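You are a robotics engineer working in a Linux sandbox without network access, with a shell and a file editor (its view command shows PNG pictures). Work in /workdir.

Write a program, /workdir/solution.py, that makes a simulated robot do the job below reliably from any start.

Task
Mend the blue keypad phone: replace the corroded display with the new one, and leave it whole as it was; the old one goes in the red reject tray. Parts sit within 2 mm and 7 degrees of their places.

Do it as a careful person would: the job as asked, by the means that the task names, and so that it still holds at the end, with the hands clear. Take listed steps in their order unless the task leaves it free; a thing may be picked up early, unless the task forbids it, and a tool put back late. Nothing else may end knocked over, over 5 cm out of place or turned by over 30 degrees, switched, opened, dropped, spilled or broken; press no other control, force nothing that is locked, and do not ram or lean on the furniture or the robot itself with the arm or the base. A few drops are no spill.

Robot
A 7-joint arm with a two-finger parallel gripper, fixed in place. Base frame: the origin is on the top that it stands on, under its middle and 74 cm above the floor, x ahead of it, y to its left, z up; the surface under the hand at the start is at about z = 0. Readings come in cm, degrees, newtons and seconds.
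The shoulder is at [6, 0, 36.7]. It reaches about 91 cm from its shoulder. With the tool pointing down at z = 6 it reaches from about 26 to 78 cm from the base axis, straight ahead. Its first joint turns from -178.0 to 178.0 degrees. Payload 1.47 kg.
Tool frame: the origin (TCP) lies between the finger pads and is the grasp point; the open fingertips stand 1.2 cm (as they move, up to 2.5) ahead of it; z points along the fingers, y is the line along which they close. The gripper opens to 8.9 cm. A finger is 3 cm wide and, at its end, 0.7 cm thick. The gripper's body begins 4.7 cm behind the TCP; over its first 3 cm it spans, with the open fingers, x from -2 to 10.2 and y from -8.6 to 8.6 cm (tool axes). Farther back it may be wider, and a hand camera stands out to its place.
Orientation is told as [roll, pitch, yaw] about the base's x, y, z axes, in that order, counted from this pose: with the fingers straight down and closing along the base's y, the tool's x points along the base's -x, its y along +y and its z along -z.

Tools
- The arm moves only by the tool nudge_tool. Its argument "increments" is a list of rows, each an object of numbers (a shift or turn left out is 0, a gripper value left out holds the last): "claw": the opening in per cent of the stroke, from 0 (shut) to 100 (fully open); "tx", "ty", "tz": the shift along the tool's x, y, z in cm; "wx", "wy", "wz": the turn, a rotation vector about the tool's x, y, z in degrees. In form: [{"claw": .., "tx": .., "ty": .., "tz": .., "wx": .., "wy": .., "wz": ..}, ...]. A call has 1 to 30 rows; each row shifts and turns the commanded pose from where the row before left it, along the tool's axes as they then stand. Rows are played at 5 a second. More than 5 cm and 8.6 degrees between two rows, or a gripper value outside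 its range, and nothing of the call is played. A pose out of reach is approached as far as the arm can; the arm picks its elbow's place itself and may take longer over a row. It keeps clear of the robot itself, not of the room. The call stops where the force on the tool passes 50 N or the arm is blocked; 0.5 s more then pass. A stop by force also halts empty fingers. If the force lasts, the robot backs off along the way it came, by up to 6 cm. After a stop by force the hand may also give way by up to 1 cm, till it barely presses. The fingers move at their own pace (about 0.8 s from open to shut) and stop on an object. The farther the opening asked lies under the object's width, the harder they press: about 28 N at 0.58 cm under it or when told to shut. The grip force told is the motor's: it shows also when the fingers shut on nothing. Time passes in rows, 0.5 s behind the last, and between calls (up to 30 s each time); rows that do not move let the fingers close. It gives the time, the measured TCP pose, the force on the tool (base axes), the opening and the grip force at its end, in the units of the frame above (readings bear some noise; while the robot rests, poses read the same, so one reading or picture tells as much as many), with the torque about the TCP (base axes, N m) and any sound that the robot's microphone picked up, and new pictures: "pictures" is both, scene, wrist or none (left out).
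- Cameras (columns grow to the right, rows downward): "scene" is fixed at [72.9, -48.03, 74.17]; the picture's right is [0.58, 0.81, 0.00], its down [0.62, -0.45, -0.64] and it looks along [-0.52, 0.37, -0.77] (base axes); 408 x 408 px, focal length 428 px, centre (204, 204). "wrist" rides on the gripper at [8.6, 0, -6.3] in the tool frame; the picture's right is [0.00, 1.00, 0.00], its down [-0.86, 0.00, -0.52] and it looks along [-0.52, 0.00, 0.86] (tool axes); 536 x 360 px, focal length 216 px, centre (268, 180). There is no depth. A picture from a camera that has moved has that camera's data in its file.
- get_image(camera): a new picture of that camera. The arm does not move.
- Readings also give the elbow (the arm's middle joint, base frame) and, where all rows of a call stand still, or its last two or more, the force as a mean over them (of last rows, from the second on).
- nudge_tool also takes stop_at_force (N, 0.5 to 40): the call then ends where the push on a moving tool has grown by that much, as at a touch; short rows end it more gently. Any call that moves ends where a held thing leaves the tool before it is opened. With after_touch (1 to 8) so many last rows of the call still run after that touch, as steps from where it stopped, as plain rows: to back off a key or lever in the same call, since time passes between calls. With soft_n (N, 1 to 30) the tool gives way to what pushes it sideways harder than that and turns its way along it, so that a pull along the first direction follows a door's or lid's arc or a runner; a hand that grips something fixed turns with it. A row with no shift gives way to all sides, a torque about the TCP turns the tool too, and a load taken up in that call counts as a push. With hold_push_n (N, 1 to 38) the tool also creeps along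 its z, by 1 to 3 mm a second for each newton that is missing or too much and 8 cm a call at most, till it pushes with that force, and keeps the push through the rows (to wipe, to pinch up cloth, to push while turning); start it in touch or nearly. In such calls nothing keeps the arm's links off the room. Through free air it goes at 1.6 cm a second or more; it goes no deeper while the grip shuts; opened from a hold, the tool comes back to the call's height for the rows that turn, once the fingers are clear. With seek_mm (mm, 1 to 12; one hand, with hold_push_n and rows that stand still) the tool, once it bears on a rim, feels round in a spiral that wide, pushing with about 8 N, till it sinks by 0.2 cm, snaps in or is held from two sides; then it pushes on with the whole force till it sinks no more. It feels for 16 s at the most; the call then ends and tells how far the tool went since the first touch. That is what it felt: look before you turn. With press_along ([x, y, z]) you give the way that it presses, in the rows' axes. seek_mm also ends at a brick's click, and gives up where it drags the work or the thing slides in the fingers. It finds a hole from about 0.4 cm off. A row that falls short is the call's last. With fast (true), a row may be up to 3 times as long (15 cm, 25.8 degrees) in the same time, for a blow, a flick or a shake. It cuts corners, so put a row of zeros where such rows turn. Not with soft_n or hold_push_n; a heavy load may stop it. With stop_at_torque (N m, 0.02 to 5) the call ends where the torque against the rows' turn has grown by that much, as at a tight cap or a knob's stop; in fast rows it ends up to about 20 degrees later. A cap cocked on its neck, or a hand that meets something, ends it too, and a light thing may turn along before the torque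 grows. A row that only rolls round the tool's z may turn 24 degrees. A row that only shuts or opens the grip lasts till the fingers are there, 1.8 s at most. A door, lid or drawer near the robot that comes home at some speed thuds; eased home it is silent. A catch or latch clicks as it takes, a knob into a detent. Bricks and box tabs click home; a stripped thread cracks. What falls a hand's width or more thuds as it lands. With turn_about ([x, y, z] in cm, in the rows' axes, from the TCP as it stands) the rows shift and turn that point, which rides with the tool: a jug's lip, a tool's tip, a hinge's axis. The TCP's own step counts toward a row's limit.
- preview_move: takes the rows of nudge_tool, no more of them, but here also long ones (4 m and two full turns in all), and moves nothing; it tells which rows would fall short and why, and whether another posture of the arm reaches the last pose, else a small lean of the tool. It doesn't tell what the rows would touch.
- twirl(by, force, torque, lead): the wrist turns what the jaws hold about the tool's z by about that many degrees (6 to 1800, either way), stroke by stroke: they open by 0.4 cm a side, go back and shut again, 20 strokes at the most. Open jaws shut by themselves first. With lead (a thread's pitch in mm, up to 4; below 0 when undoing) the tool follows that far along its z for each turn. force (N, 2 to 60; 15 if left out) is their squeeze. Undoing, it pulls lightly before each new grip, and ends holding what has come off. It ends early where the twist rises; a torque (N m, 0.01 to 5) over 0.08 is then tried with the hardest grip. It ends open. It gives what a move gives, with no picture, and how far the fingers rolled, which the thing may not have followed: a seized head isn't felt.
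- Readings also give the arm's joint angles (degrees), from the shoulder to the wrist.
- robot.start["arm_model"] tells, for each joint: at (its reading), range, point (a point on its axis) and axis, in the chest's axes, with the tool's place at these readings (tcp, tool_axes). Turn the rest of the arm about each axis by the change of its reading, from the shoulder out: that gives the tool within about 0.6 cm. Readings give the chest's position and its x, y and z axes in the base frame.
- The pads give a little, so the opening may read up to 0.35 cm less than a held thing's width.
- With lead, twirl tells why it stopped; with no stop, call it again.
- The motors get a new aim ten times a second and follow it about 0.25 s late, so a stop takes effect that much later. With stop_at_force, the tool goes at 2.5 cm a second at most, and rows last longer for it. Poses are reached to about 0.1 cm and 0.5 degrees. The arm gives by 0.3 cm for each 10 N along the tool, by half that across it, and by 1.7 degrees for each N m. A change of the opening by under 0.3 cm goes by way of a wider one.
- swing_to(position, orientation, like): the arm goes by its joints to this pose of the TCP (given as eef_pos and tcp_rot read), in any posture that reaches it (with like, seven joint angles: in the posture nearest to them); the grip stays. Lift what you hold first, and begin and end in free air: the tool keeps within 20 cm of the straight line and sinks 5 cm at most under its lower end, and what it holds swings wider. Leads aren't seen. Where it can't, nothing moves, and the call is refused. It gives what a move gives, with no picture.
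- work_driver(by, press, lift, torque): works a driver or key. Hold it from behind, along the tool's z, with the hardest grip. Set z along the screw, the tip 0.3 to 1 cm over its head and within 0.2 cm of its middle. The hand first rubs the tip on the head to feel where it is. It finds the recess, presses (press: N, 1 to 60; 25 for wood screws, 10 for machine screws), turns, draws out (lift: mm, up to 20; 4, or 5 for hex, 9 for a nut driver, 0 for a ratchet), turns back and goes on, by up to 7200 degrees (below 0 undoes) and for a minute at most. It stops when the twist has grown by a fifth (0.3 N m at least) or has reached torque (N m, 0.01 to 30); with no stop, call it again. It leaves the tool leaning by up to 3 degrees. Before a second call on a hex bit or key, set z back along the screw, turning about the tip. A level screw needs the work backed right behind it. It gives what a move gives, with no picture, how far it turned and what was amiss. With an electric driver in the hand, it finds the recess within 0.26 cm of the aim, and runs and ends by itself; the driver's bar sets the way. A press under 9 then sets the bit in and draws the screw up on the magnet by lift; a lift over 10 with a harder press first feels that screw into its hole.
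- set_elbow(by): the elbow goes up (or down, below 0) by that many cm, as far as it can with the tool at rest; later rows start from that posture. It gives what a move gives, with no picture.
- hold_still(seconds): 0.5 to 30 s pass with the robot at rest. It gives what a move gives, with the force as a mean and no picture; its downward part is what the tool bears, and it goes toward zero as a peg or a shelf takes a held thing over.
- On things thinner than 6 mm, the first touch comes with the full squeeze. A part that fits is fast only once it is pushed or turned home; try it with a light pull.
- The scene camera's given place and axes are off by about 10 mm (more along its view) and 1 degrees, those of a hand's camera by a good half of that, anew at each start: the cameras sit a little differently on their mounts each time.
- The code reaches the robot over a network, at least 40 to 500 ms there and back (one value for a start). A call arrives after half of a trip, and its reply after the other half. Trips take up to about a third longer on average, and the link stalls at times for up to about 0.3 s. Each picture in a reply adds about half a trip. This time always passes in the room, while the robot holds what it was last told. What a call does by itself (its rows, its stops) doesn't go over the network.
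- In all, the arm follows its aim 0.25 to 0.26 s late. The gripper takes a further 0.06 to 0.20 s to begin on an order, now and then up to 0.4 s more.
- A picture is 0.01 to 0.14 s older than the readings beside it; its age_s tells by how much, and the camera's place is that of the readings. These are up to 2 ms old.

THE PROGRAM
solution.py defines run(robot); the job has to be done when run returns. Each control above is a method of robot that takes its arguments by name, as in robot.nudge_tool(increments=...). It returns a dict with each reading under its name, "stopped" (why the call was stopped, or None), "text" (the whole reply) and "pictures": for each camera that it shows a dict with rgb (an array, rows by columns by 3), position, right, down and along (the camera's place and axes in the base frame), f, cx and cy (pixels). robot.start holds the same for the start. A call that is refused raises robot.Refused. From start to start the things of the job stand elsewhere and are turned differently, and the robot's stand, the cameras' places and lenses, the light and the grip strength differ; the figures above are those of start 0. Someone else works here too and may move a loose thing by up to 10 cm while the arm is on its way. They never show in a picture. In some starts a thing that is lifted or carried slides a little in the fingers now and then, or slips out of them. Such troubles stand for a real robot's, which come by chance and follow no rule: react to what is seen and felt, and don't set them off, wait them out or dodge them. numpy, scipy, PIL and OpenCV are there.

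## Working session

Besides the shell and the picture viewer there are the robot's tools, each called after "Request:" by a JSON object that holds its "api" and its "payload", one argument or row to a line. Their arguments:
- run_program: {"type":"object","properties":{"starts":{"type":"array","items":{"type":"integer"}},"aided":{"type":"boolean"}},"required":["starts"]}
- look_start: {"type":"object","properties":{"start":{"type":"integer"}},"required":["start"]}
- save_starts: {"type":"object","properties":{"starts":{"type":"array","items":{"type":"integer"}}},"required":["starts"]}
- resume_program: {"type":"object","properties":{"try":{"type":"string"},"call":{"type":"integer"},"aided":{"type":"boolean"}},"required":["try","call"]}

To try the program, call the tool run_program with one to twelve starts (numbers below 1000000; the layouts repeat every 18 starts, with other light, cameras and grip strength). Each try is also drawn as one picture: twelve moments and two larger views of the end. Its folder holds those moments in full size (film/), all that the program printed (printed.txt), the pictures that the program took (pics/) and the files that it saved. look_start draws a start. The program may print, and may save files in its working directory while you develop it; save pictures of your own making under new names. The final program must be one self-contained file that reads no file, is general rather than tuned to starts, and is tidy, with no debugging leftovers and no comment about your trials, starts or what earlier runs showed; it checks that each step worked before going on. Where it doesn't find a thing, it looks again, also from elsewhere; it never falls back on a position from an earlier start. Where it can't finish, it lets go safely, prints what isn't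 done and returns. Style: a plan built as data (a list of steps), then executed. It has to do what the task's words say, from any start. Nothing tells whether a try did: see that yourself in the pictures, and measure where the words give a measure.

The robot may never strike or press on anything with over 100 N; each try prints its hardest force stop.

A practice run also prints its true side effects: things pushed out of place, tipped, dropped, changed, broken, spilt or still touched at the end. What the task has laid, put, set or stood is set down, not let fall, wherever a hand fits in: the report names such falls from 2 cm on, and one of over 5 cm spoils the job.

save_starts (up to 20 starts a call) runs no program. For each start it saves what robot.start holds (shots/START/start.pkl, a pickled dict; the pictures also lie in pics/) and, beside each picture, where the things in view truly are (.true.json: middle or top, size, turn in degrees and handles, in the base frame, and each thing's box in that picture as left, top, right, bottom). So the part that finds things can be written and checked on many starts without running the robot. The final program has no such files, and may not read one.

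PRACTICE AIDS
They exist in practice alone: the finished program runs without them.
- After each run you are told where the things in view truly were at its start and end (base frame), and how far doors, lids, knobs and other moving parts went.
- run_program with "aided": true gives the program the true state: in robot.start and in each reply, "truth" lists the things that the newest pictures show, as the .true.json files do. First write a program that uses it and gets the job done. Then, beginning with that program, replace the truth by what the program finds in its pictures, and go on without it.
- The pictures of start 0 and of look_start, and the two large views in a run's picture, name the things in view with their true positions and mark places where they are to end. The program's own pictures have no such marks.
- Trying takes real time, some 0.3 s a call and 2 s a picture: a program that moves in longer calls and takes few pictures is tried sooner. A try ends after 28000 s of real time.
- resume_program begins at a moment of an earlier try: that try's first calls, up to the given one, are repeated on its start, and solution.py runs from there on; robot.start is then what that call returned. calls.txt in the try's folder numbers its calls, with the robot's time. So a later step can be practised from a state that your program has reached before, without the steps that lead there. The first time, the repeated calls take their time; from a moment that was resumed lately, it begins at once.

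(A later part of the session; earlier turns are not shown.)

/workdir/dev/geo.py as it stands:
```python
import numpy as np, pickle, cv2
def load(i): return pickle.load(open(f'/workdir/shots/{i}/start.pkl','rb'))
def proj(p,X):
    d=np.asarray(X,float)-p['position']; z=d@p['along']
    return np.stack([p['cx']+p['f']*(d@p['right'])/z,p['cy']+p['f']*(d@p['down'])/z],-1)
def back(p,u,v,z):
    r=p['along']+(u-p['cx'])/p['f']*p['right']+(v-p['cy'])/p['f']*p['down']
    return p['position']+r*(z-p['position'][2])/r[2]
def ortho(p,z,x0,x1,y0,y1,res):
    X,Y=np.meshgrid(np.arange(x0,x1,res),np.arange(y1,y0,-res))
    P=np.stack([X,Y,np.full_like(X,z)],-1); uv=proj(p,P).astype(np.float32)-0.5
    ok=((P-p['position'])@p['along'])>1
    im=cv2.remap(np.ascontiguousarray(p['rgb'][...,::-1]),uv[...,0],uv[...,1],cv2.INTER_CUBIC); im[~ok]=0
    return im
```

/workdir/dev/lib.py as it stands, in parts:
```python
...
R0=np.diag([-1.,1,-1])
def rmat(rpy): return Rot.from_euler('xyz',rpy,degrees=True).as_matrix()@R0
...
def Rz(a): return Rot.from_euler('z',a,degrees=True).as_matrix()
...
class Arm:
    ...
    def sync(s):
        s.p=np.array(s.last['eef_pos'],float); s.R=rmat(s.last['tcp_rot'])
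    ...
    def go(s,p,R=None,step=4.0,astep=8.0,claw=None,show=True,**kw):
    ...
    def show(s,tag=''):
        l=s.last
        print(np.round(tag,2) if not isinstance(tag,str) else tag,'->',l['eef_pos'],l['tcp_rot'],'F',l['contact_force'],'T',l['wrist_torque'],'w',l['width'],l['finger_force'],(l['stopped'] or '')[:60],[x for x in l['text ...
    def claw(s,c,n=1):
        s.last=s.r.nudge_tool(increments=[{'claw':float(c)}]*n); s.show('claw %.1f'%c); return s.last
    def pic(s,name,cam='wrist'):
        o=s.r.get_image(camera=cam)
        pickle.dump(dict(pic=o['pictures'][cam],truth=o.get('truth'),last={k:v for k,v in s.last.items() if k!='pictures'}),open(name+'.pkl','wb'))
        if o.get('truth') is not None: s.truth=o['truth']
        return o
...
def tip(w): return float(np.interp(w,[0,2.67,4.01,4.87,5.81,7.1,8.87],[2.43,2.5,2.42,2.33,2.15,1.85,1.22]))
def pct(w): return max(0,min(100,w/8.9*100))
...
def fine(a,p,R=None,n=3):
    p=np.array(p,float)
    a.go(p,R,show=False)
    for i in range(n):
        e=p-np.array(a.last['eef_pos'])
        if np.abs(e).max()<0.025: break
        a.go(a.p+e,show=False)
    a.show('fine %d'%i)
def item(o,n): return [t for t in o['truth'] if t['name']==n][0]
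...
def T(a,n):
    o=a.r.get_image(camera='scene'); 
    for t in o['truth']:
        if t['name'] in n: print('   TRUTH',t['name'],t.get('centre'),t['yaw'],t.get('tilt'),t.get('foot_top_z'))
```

View /workdir/a.png

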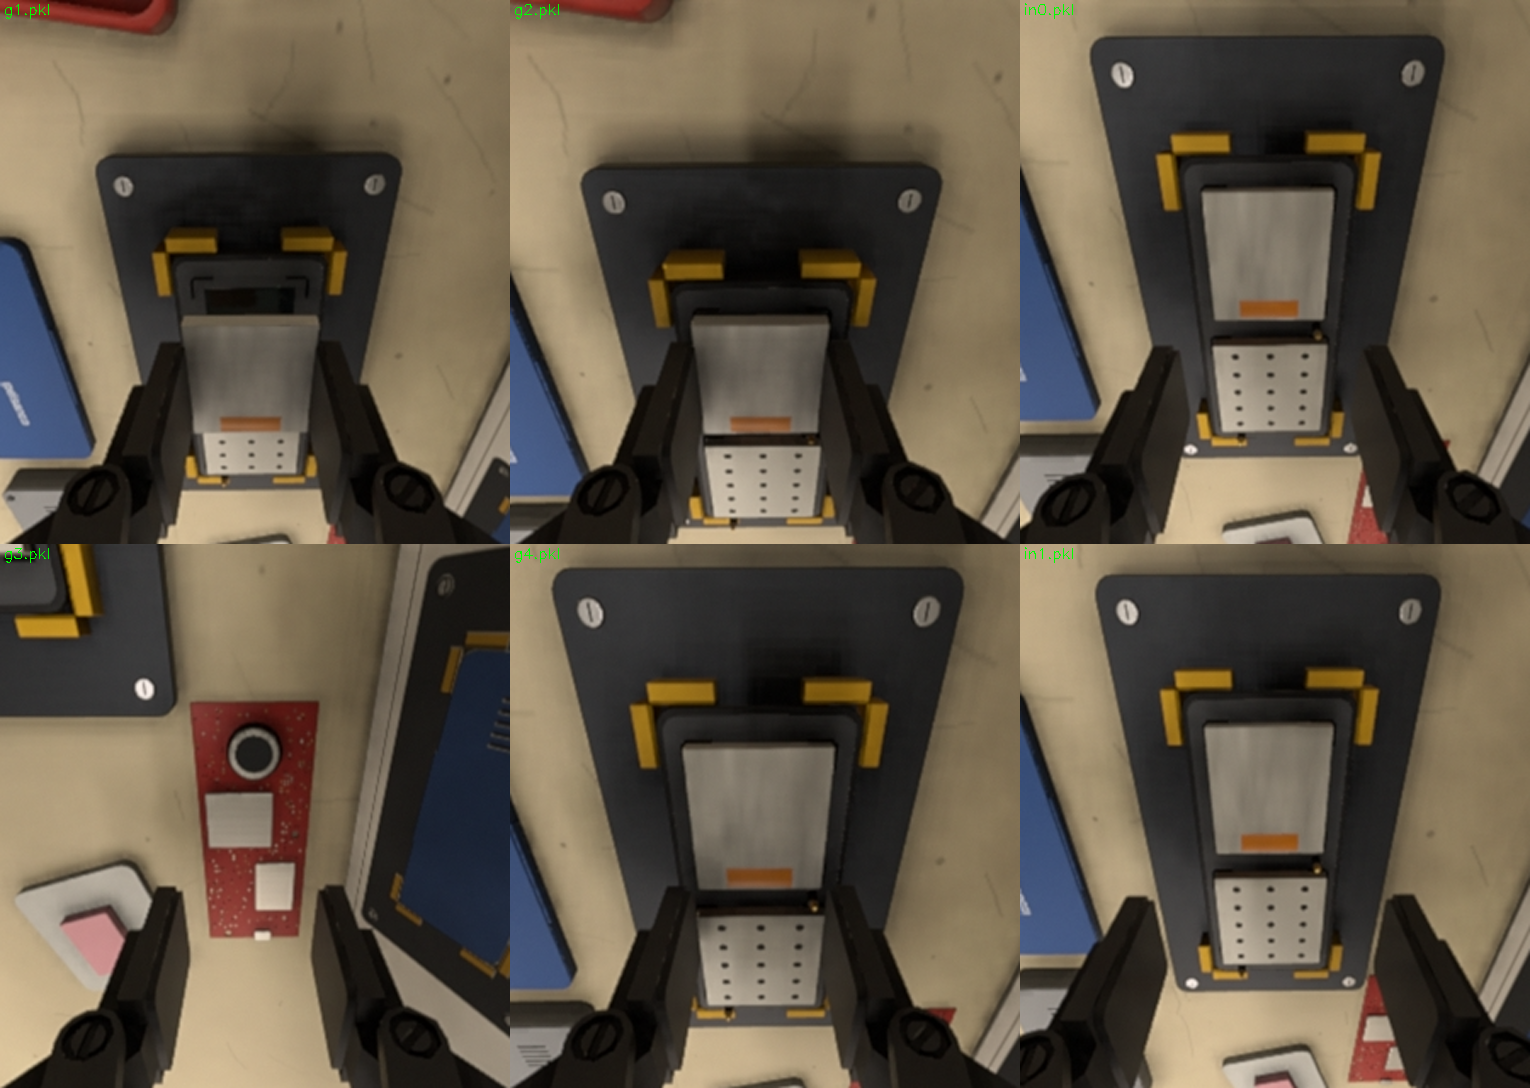

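```bash
cd /workdir; grep -n get_image runs/008_start0/calls.txt | tail -8; cat > dev/e8.py <<'EOF'
def run(robot):
    a=Arm(robot)
    for k,(w0,wc,mode) in enumerate([(4.9,3.9,'hover'),(4.9,4.3,'touch'),(4.9,3.9,'push5'),(4.9,4.3,'push5'),(4.9,3.9,'push12'),(4.9,4.3,'push12')]):
        a.sync()
        a.go([49.15,-2.52,7],claw=pct(w0))
        t=item(a.pic('x'),'red circuit board'); print('=====',w0,wc,mode,t['centre'],t['yaw'])
        x,y=t['centre'][:2]; fine(a,[x,y,2.8],Rz(t['yaw'])@R0)
        a.go([x,y,2.0],step=0.1,stop_at_force=2)
        if mode=='hover':
            a.go(a.p+[0,0,0.07])
        if mode.startswith('push'):
            a.last=robot.nudge_tool(increments=[{}]*3+[{'claw':pct(wc)}]*5,hold_push_n=float(mode[4:])); a.show('push')
        else: a.claw(pct(wc),4)
        a.sync(); z=a.p[2]
        a.go([x,y,3.5],step=0.3); t=item(a.pic('l%d'%k),'red circuit board'); print(t['centre'],t['yaw'],t['tilt'])
        a.go([x,y,2.0],step=0.1,stop_at_force=2)
        a.claw(pct(5.2),2)
EOF
cat dev/lib.py dev/e8.py > solution.py
```

```text
97:97 129.6 s get_image
106:106 140.4 s get_image
109:109 143.1 s get_image
114:114 146.3 s get_image
133:133 164.5 s get_image
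165:165 194.6 s get_image
171:171 199.4 s get_image
204:204 230.5 s get_image
```

Request:
{"api": "resume_program", "payload": {
  "try": "008_start0",
  "call": 133,
  "aided": true
}}

```text
start 0: the program ran to its end; ended at 247 s after 73 calls; force stops 0; side effects: none; picture: runs/009_start0/film.png
truly, at the start (base frame, cm): new display middle [54.2, -9.5, 1.6], turned 17.0 degrees; phone fascia middle [35.0, -10.0, 2.2], turned 0.0 degrees; grey inner housing middle [35.0, -10.0, 2.7], turned 0.0 degrees; blue battery cover middle [35.0, -10.0, 3.7], turned 0.0 degrees; tray top [16.5, -15.5, 0.4], turned -7.0 degrees; red reject tray middle [16.5, -15.5, 1.0], turned -7.0 degrees; small parts board middle [54.2, -9.5, 0.7], turned 17.0 degrees; leaflet middle [36.0, 11.2, 13.3], turned 0.0 degrees
truly, at the end (base frame, cm): keypad middle [37.6, -10.0, 2.2], turned 0.0 degrees; new display middle [32.0, -10.0, 2.2], turned 0.0 degrees; red circuit board middle [48.8, -2.4, 0.2], turned 0.0 degrees; round speaker middle [44.9, -2.4, 0.4], turned 1.0 degrees; purple keypad-phone battery middle [50.8, -21.0, 1.7], turned 0.0 degrees; phone fascia middle [35.0, -10.0, 2.2], turned 0.0 degrees; grey inner housing middle [48.9, -21.0, 0.9], turned 0.0 degrees; blue battery cover middle [35.0, -21.1, 0.4], turned 0.0 degrees; corroded display middle [18.0, -15.9, 0.7], turned 0.0 degrees; tray top [16.5, -15.7, 0.4], turned -7.0 degrees; small parts board middle [54.2, -9.5, 0.7], turned 17.0 degrees; leaflet middle [36.0, 11.2, 13.3], turned 0.0 degrees; red reject tray middle [16.5, -15.7, 1.0], turned -7.0 degrees
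e []
[49.0, -2.5, 0.2] 0.0 0
[49.  -2.5  2. ] -> [49.07, -2.5, 2.48] [0.0, 0.1, 0.0] F [0.0, -0.4, -0.4] T [-0.02, -0.02, -0.04] w 4.36 0.1 stopped in row 3: the force on the tool changed by as much a []
claw 58.4 -> [49.07, -2.5, 2.48] [0.0, 0.1, 0.0] F [-0.9, -0.2, 0.0] T [0.02, -0.01, 0.03] w 5.12 0.0  ['mean force: [0.43, -0.06, 0.07]']
[49.15 -2.52  7.  ] -> [49.16, -2.54, 7.0] [0.0, -0.1, 0.0] F [0.1, -0.2, 0.2] T [0.02, -0.02, -0.02] w 4.99 0.2  []
===== 4.9 3.9 push12 [49.0, -2.5, 0.2] 0.0
fine 2 -> [49.01, -2.42, 2.8] [0.0, -0.1, 0.0] F [-0.6, 0.0, 0.3] T [-0.01, -0.01, 0.0] w 4.99 0.1  []
[49.  -2.5  2. ] -> [49.12, -2.48, 2.31] [0.0, 0.0, 0.0] F [0.0, 0.3, 0.4] T [0.01, -0.02, 0.0] w 4.99 0.1 stopped in row 9: the force on the tool changed by as much a []
push -> [49.28, -2.43, 2.56] [0.0, -0.4, 0.1] F [1.2, 0.1, 10.8] T [-0.03, 0.04, -0.02] w 3.78 3.4  ['mean force: [-1.37, 0.73, 12.33]']
[49.  -2.5  3.5] -> [49.2, -2.41, 2.58] [0.0, -0.3, 0.1] F [-0.3, 0.3, 0.2] T [0.0, -0.02, -0.02] w 4.16 0.7 stopped in row 3: the held thing left the tool; the commande []
[48.9, -2.4, 0.2] 0.0 0
[49.  -2.5  2. ] -> [49.2, -2.41, 2.57] [0.0, -0.3, 0.1] F [-0.5, 0.1, 0.8] T [-0.01, -0.03, 0.03] w 3.9 0.2 stopped in row 2: the force on the tool changed by as much a []
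claw 58.4 -> [49.2, -2.4, 2.57] [0.0, -0.3, 0.1] F [-0.2, -0.4, 0.0] T [0.02, 0.03, 0.0] w 5.14 0.1  ['mean force: [0.14, 0.1, 0.17]']
[49.15 -2.52  7.  ] -> [49.1, -2.51, 7.09] [0.0, -0.6, 0.2] F [-0.8, 0.2, -0.2] T [-0.02, 0.02, 0.04] w 4.9 0.0  []
===== 4.9 4.3 push12 [48.9, -2.4, 0.2] 0.0
fine 2 -> [48.87, -2.38, 2.82] [0.1, -0.4, 0.0] F [0.6, -0.1, 0.5] T [-0.03, 0.03, -0.03] w 4.9 0.1  []
[48.9 -2.4  2. ] -> [48.89, -2.43, 2.32] [0.0, -0.4, 0.1] F [0.2, 0.1, -0.3] T [0.01, 0.03, 0.04] w 4.9 0.0 stopped in row 7: the force on the tool changed by as much a []
push -> [48.97, -2.34, 2.36] [0.0, -0.1, 0.1] F [-3.5, 0.5, 13.2] T [0.0, 0.13, -0.01] w 4.43 4.2  ['mean force: [-2.73, 0.78, 12.15]']
[48.9 -2.4  3.5] -> [48.82, -2.51, 2.55] [0.0, -0.2, 0.0] F [-0.2, 0.0, 0.3] T [0.0, 0.04, 0.01] w 4.27 0.0 stopped in row 4: the held thing left the tool; the commande []
[48.8, -2.4, 0.2] 0.0 0
[48.9 -2.4  2. ] -> [48.81, -2.51, 2.53] [0.0, -0.1, 0.0] F [0.4, -1.5, -0.1] T [0.01, 0.04, 0.01] w 4.27 0.1 stopped in row 3: the force on the tool changed by as much a []
claw 58.4 -> [48.81, -2.51, 2.53] [0.0, -0.1, 0.1] F [0.1, 0.0, 0.5] T [-0.02, 0.03, -0.01] w 5.15 0.1  ['mean force: [-0.11, 0.0, -0.03]']
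```

```bash
cd /workdir; R=runs/009_start0; grep -v '^fine' $R/printed.txt | cut -c1-190 | sed 's/T \[[^]]*\]//; s/stopped in row .*: the force.*/STOP/' | grep -v 'claw 58\| 7.  \]'
```

```text
===== 4.9 3.9 hover [49.2, -2.5, 0.2] 0.0
[49.2 -2.5  2. ] -> [49.16, -2.52, 2.33] [0.2, 0.1, 0.2] F [0.0, -0.1, -0.5]  w 4.86 0.6 STOP
[49.16 -2.52  2.4 ] -> [49.17, -2.53, 2.42] [0.2, 0.0, 0.2] F [0.1, -0.5, 0.0]  w 4.86 0.1  []
claw 43.8 -> [49.22, -2.54, 2.56] [0.1, -0.1, 0.3] F [0.1, -0.4, 3.7]  w 3.89 0.7  ['mean force: [0.16, -0.04, 3.11]']
[49.2 -2.5  3.5] -> [49.15, -2.53, 3.31] [0.1, -0.1, 0.3] F [0.4, -0.1, -0.2]  w 3.81 0.1  []
[49.2, -2.6, 0.2] 0.0 0
[49.2 -2.5  2. ] -> [49.23, -2.51, 2.58] [0.1, -0.1, 0.3] F [0.1, -0.5, 0.3]  w 3.81 0.4 STOP
===== 4.9 4.3 touch [49.2, -2.5, 0.2] 0.0
[49.2 -2.5  2. ] -> [49.21, -2.58, 2.32] [0.3, 0.2, -0.1] F [-0.5, 0.4, 0.9]  w 4.9 0.1 STOP
claw 48.3 -> [49.24, -2.56, 2.48] [0.1, 0.1, -0.1] F [0.3, 0.8, 2.9]  w 4.3 0.5  ['mean force: [0.08, -0.19, 2.46]']
[49.2 -2.5  3.5] -> [49.16, -2.49, 3.3] [0.2, 0.1, -0.1] F [0.3, -0.5, 0.4]  w 4.3 0.0  []
[49.1, -2.5, 0.2] 0.0 0
[49.2 -2.5  2. ] -> [49.15, -2.48, 2.53] [0.1, 0.1, -0.1] F [-0.2, -0.1, 1.3]  w 4.3 0.4 STOP
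===== 4.9 3.9 push5 [49.1, -2.5, 0.2] 0.0
[49.1 -2.5  2. ] -> [49.15, -2.48, 2.31] [0.1, 0.1, -0.1] F [0.8, -0.7, 1.8]  w 4.89 0.0 STOP
push -> [49.2, -2.55, 2.56] [-0.1, -0.1, -0.1] F [0.3, -0.8, 6.3]  w 3.76 1.7  ['mean force: [0.17, 0.11, 5.91]']
[49.1 -2.5  3.5] -> [49.13, -2.57, 2.58] [0.0, 0.0, 0.0] F [0.9, 0.3, 0.7]  w 4.23 0.0 stopped in row 2: the held thing left the tool; the commande []
[49.0, -2.5, 0.2] 0.0 0
[49.1 -2.5  2. ] -> [49.15, -2.56, 2.58] [0.0, 0.0, 0.0] F [0.1, 0.1, 0.8]  w 3.92 0.1 STOP
===== 4.9 4.3 push5 [49.0, -2.5, 0.2] 0.0
[49.  -2.5  2. ] -> [49.05, -2.49, 2.31] [0.0, 0.0, -0.1] F [0.6, 0.0, -0.4]  w 4.92 0.1 STOP
push -> [49.14, -2.46, 2.55] [0.0, -0.1, 0.0] F [-0.6, 0.9, 3.9]  w 4.02 1.1  ['mean force: [-0.34, 0.43, 5.47]']
[49.  -2.5  3.5] -> [49.06, -2.51, 2.56] [-0.1, 0.1, 0.0] F [-0.2, 0.5, -0.7]  w 4.29 0.0 stopped in row 2: the held thing left the tool; the commande []
[49.0, -2.5, 0.2] 0.0 0
[49.  -2.5  2. ] -> [49.07, -2.5, 2.48] [0.0, 0.1, 0.0] F [0.0, -0.4, -0.4]  w 4.36 0.1 STOP
===== 4.9 3.9 push12 [49.0, -2.5, 0.2] 0.0
[49.  -2.5  2. ] -> [49.12, -2.48, 2.31] [0.0, 0.0, 0.0] F [0.0, 0.3, 0.4]  w 4.99 0.1 STOP
push -> [49.28, -2.43, 2.56] [0.0, -0.4, 0.1] F [1.2, 0.1, 10.8]  w 3.78 3.4  ['mean force: [-1.37, 0.73, 12.33]']
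[49.  -2.5  3.5] -> [49.2, -2.41, 2.58] [0.0, -0.3, 0.1] F [-0.3, 0.3, 0.2]  w 4.16 0.7 stopped in row 3: the held thing left the tool; the commande []
[48.9, -2.4, 0.2] 0.0 0
[49.  -2.5  2. ] -> [49.2, -2.41, 2.57] [0.0, -0.3, 0.1] F [-0.5, 0.1, 0.8]  w 3.9 0.2 STOP
===== 4.9 4.3 push12 [48.9, -2.4, 0.2] 0.0
[48.9 -2.4  2. ] -> [48.89, -2.43, 2.32] [0.0, -0.4, 0.1] F [0.2, 0.1, -0.3]  w 4.9 0.0 STOP
push -> [48.97, -2.34, 2.36] [0.0, -0.1, 0.1] F [-3.5, 0.5, 13.2]  w 4.43 4.2  ['mean force: [-2.73, 0.78, 12.15]']
[48.9 -2.4  3.5] -> [48.82, -2.51, 2.55] [0.0, -0.2, 0.0] F [-0.2, 0.0, 0.3]  w 4.27 0.0 stopped in row 4: the held thing left the tool; the commande []
[48.8, -2.4, 0.2] 0.0 0
[48.9 -2.4  2. ] -> [48.81, -2.51, 2.53] [0.0, -0.1, 0.0] F [0.4, -1.5, -0.1]  w 4.27 0.1 STOP
```

```bash
cd /workdir; cat > dev/calib0.py <<'EOF'
import sys,glob; sys.path.insert(0,'/workdir/dev')
from geo import *
from scipy.optimize import least_squares
from scipy.spatial.transform import Rotation as Rot
np.set_printoptions(precision=3,suppress=True,linewidth=200)
def corr(p,e):
    A=np.array([p['right'],p['down'],p['along']]).T
    A=Rot.from_matrix(A).as_matrix()
    B=A@Rot.from_rotvec(np.radians(e[3:6])).as_matrix()
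    q=dict(p);q['position']=p['position']+A@e[:3];q['right'],q['down'],q['along']=B.T
    if len(e)>6: q['f']=p['f']*(1+e[6])
    return q
def screw(p,X):
    c=np.array(X[:2],float)
    for it in range(3):
        uv=proj(p,[c[0],c[1],X[2]])
        if not(12<uv[0]<524 and 12<uv[1]<348): return None
        r=0.95 if it==0 else 0.6
        im=ortho(p,X[2],c[0]-r,c[0]+r-1e-6,c[1]-r+1e-6,c[1]+r,0.02).astype(float)[...,0]
        m=(im>(np.median(im)+np.percentile(im,97))/2).astype(np.uint8)
        m=cv2.morphologyEx(m,cv2.MORPH_CLOSE,np.ones((9,9)))
        n,lab,st,ce=cv2.connectedComponentsWithStats(m)
        ks=[k for k in range(1,n) if 500<st[k,4]<1600 and st[k,0]>0 and st[k,1]>0 and st[k,0]+st[k,2]<m.shape[1] and st[k,1]+st[k,3]<m.shape[0]]
        if not ks: return None
        k=ks[0]; c=np.array([c[0]-r+ce[k,0]*.02,c[1]+r-ce[k,1]*.02])
    return proj(p,[c[0],c[1],X[2]]),st[k,4]*.0004
if __name__=='__main__':
    obs=[]
    for f in sorted(glob.glob('runs/00[2-8]*/*.pkl')):
        p=pickle.load(open(f,'rb'))['pic']
        if p['position'][2]>22: continue
        for sx in(-1,1):
            for sy in(-1,1):
                s=screw(p,[35+sx*7.8,-10+sy*3.8,0.7])
                if s is not None: obs.append((p,sx,sy,s[0],f,s[1]))
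    print(len(obs),np.median([o[5] for o in obs]))
    def res(x): return np.concatenate([proj(corr(p,x[:7]),[35+sx*x[7],-10+sy*x[8],x[9]])-uv for p,sx,sy,uv,f,_ in obs])
    r=least_squares(res,[0,0,0,0,0,0,0,7.8,3.8,.7],loss='soft_l1',f_scale=0.3)
    print(r.x,np.median(np.abs(r.fun)),np.percentile(np.abs(r.fun),[80,90,99]))
    np.save('dev/e0.npy',r.x[:7])
EOF
python3 dev/calib0.py
```

```text
31 0.3224
[-0.019  0.461  0.059 -0.121  0.485  0.314 -0.004  7.732  4.085  1.214] 0.10153749385887068 [0.231 0.287 0.39 ]
```

```bash
cd /workdir; cat > dev/orth.py <<'EOF'
import sys; sys.path.insert(0,'/workdir/dev')
from calib0 import *
e=np.load('/workdir/dev/e0.npy')
def O(f,z,x0,x1,y0,y1,res=0.02,c=(35,-10),gam=0.6):
    p=corr(pickle.load(open('/workdir/runs/'+f+'.pkl','rb'))['pic'],e)
    im=ortho(p,z,c[0]+x0,c[0]+x1-1e-6,c[1]+y0+1e-6,c[1]+y1,res)
    im=(255*(im/255.)**gam).astype(np.uint8)
    ov=im.copy()
    for g in range(int(np.ceil(x0)),int(x1)+1):
        k=int(round((g-x0)/res)); cv2.line(ov,(k,0),(k,5000),(0,255,0),1)
    for g in range(int(np.ceil(y0)),int(y1)+1):
        k=int(round((y1-g)/res)); cv2.line(ov,(0,k),(5000,k),(0,255,0),1)
    im=cv2.addWeighted(im,.75,ov,.25,0)
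    for g in range(int(np.ceil(x0)),int(x1)+1): cv2.putText(im,str(g),(int((g-x0)/res)+2,12),0,.4,(0,255,255),1)
    for g in range(int(np.ceil(y0)),int(y1)+1): cv2.putText(im,str(g),(2,int((y1-g)/res)-2),0,.4,(0,255,255),1)
    cv2.putText(im,f'{f} z={z}',(30,im.shape[0]-6),0,.5,(0,0,255),1)
    return im
def grid(ims,cols,out='/workdir/a.png'):
    h=max(i.shape[0] for i in ims);w=max(i.shape[1] for i in ims)
    M=np.zeros((h*((len(ims)+cols-1)//cols),w*cols,3),np.uint8)
    for k,i in enumerate(ims): M[h*(k//cols):h*(k//cols)+i.shape[0],w*(k%cols):w*(k%cols)+i.shape[1]]=i
    cv2.imwrite(out,M)
EOF
python3 -c "
import sys; sys.path.insert(0,'dev')
from orth import *
grid([O('006_start0/in0',1.2,-9.5,9.5,-5.5,5.5,.022),O('006_start0/side0',1.2,-9.5,9.5,-5.5,5.5,.022),O('006_start0/in0',2.0,-9.5,9.5,-5.5,5.5,.022),O('006_start0/side0',2.0,-9.5,9.5,-5.5,5.5,.022)],2)"
```

```text
(no output)
```

View /workdir/a.png

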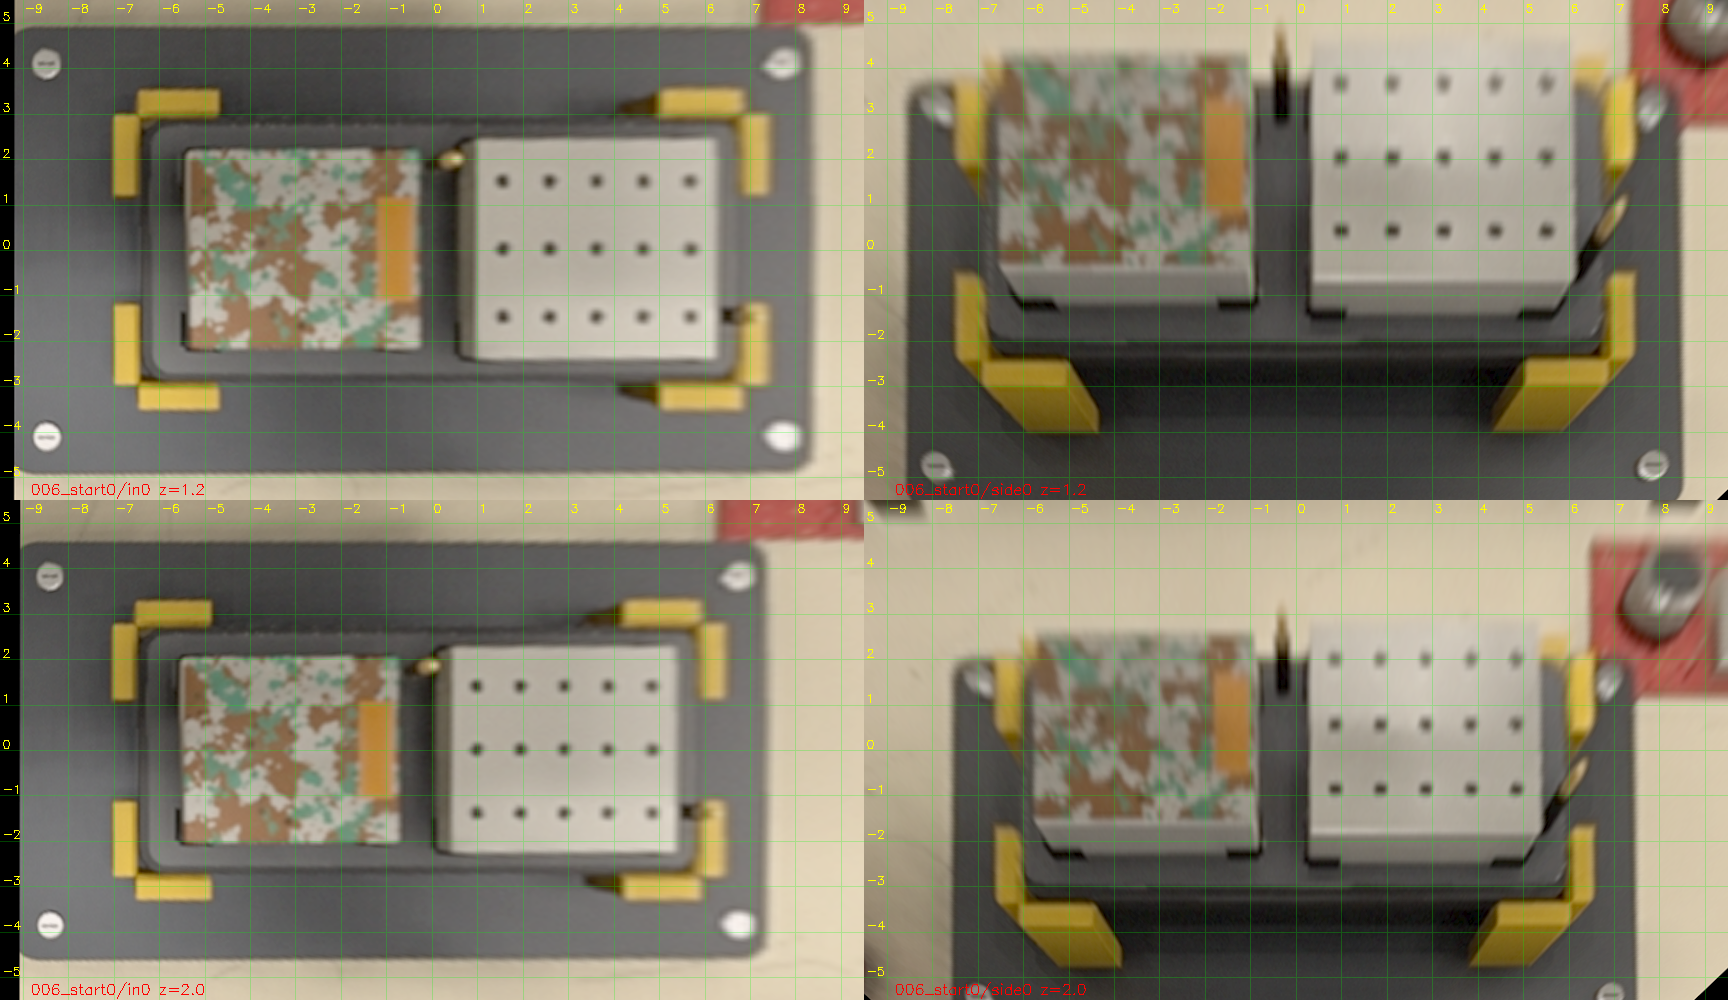

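```bash
cd /workdir; sed -i 's/\[35+sx\*7.8,-10+sy\*3.8,0.7\]/[35+sx*8.6,-10+sy*4.3,0.6]/; s/r=0.95 if/r=1.2 if/; s/np.percentile(im,97)/np.percentile(im,98)/' dev/calib0.py; python3 dev/calib0.py
python3 -c "
import sys; sys.path.insert(0,'dev')
from orth import *
grid([O('006_start0/in0',.6,-10,10,-5.5,5.5,.023),O('006_start0/side0',.6,-10,10,-5.5,5.5,.023),O('006_start0/in0',1.8,-10,10,-5.5,5.5,.023),O('006_start0/side0',1.8,-10,10,-5.5,5.5,.023)],2)"
```

```text
49 0.304
[-0.002  0.551  0.509 -0.191  0.368  0.312 -0.003  8.137  4.111  0.829] 0.19573332780396413 [0.419 0.53  0.785]
```

View /workdir/a.png

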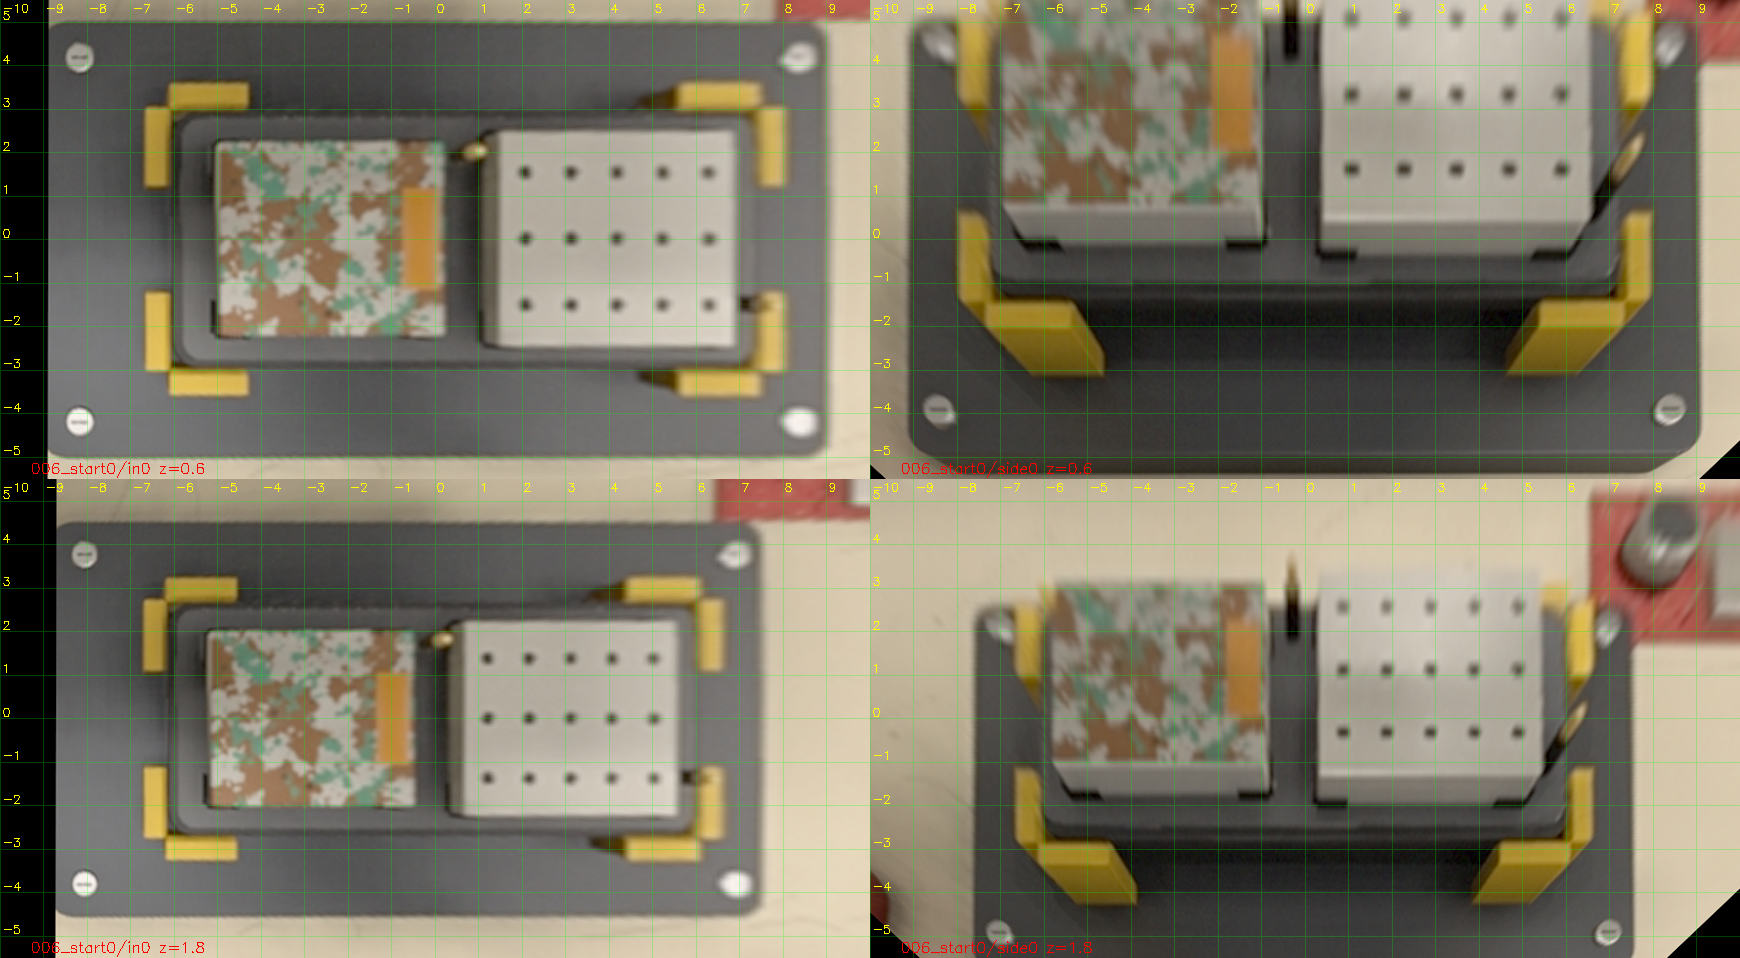

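```bash
cd /workdir; cat > dev/e9.py <<'EOF'
def run(robot):
    a=Arm(robot); W={}
    def upd(o):
        for t in o.get('truth') or []: W[t['name']]=t
    upd(robot.start)
    t=W['blue battery cover']; o=np.array(t['centre'][:2]+[0.]); yaw=t['yaw']; Rp=Rz(yaw); R=Rp@R0
    def P(x,y,z): return o+Rp@[x,y,z]
    n=[0]
    def chk(tag,name):
        n[0]+=1; r=a.pic('%02d_%s'%(n[0],tag)); upd(r); t=W.get(name)
        Rm=rmat(a.last['tcp_rot'])
        print('CHK',tag,name,'inhand',np.round(Rm.T@(np.array(t['centre'])-a.last['eef_pos']),2),'yaw',round(t['yaw']-a.last['tcp_rot'][2],1),'tilt',t['tilt'],'w',a.last['width'],a.last['finger_force'])
    def go(p,R=None,**k):
        a.go(p,R,show=False,**k)
        x=[x for x in a.last['text'].split('\n') if x.startswith(('heard','the '))]
        if x or (a.last['stopped'] and 'changed by' not in a.last['stopped']): print('  EVENT',a.last['t'],a.last['stopped'],x,a.last['eef_pos'],a.last['width'])
    def fine(p,R=None):
        go(p,R)
        for i in range(3):
            e=p-np.array(a.last['eef_pos'])
            if np.abs(e).max()<0.04: break
            go(a.p+e)
        a.p=a.p
    def claw(w,n=3):
        a.last=robot.nudge_tool(increments=[{'claw':pct(w)}]*n)
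        if a.last['stopped']: print('  EVENT',a.last['stopped']); a.sync()
    def move(name,src,Rs,w,dst,zc,force):
        go([src[0],src[1],zc+tip(w)],Rs,claw=pct(w+1)); fine(src+[0,0,tip(w)]); claw(w-0.6)
        got=np.array(a.last['eef_pos'])
        go(a.p+[0,0,0.8],step=0.1)
        go([src[0],src[1],zc+tip(w)]); chk('up',name)
        go([dst[0],dst[1],zc+tip(w)],R); chk('over',name)
        fine(dst+[0,0,tip(w)+0.6]); chk('near',name)
        go(a.p-[0,0,1.5],step=0.1,stop_at_force=3); z1=a.last['eef_pos'][2]-tip(w)
        if force>3:
            go(a.p-[0,0,1.5],step=0.1,stop_at_force=force)
        print('  set',name,'z touch %.2f end %.2f want %.2f'%(z1,a.last['eef_pos'][2]-tip(w),dst[2]))
        put=np.array(a.last['eef_pos'])
        claw(w+1,2); go([dst[0],dst[1],zc+tip(w)]); chk('left',name)
        return got-[0,0,tip(w)],put-[0,0,tip(w)]
    go(P(0,0,20),R)
    c=move('blue battery cover',P(0,0,3.4),R,5.6,P(0,-12,0.1),5,3)
    h=move('grey inner housing',P(0,0,2.3),R,5.4,P(14,-12,0.4),5,3)
    b=move('red circuit board',P(0,0,2.15),R,4.5,P(16,-12,1.7),4,3)
    t=W['red reject tray']
    d=move('corroded display',P(-3,0,2.15),R,3.8,np.array(t['centre'][:2]+[.55]),4,3)
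    go(P(12,0,10)); upd(a.pic('nd')); t=W['new display']
    go(np.array(t['centre'][:2]+[8]),Rz(t['yaw'])@R0); upd(a.pic('nd2')); t=W['new display']
    move('new display',np.array(t['centre'][:2]+[1.45]),Rz(t['yaw'])@R0,3.8,d[0],4,3)
    move('red circuit board',b[1],R,4.5,b[0],4,3)
    move('grey inner housing',h[1],R,5.4,h[0],5,25)
    move('blue battery cover',c[1],R,5.6,c[0],5,25)
    go(P(0,0,15))
EOF
cat dev/lib.py dev/e9.py > solution.py
```

```text
(no output)
```

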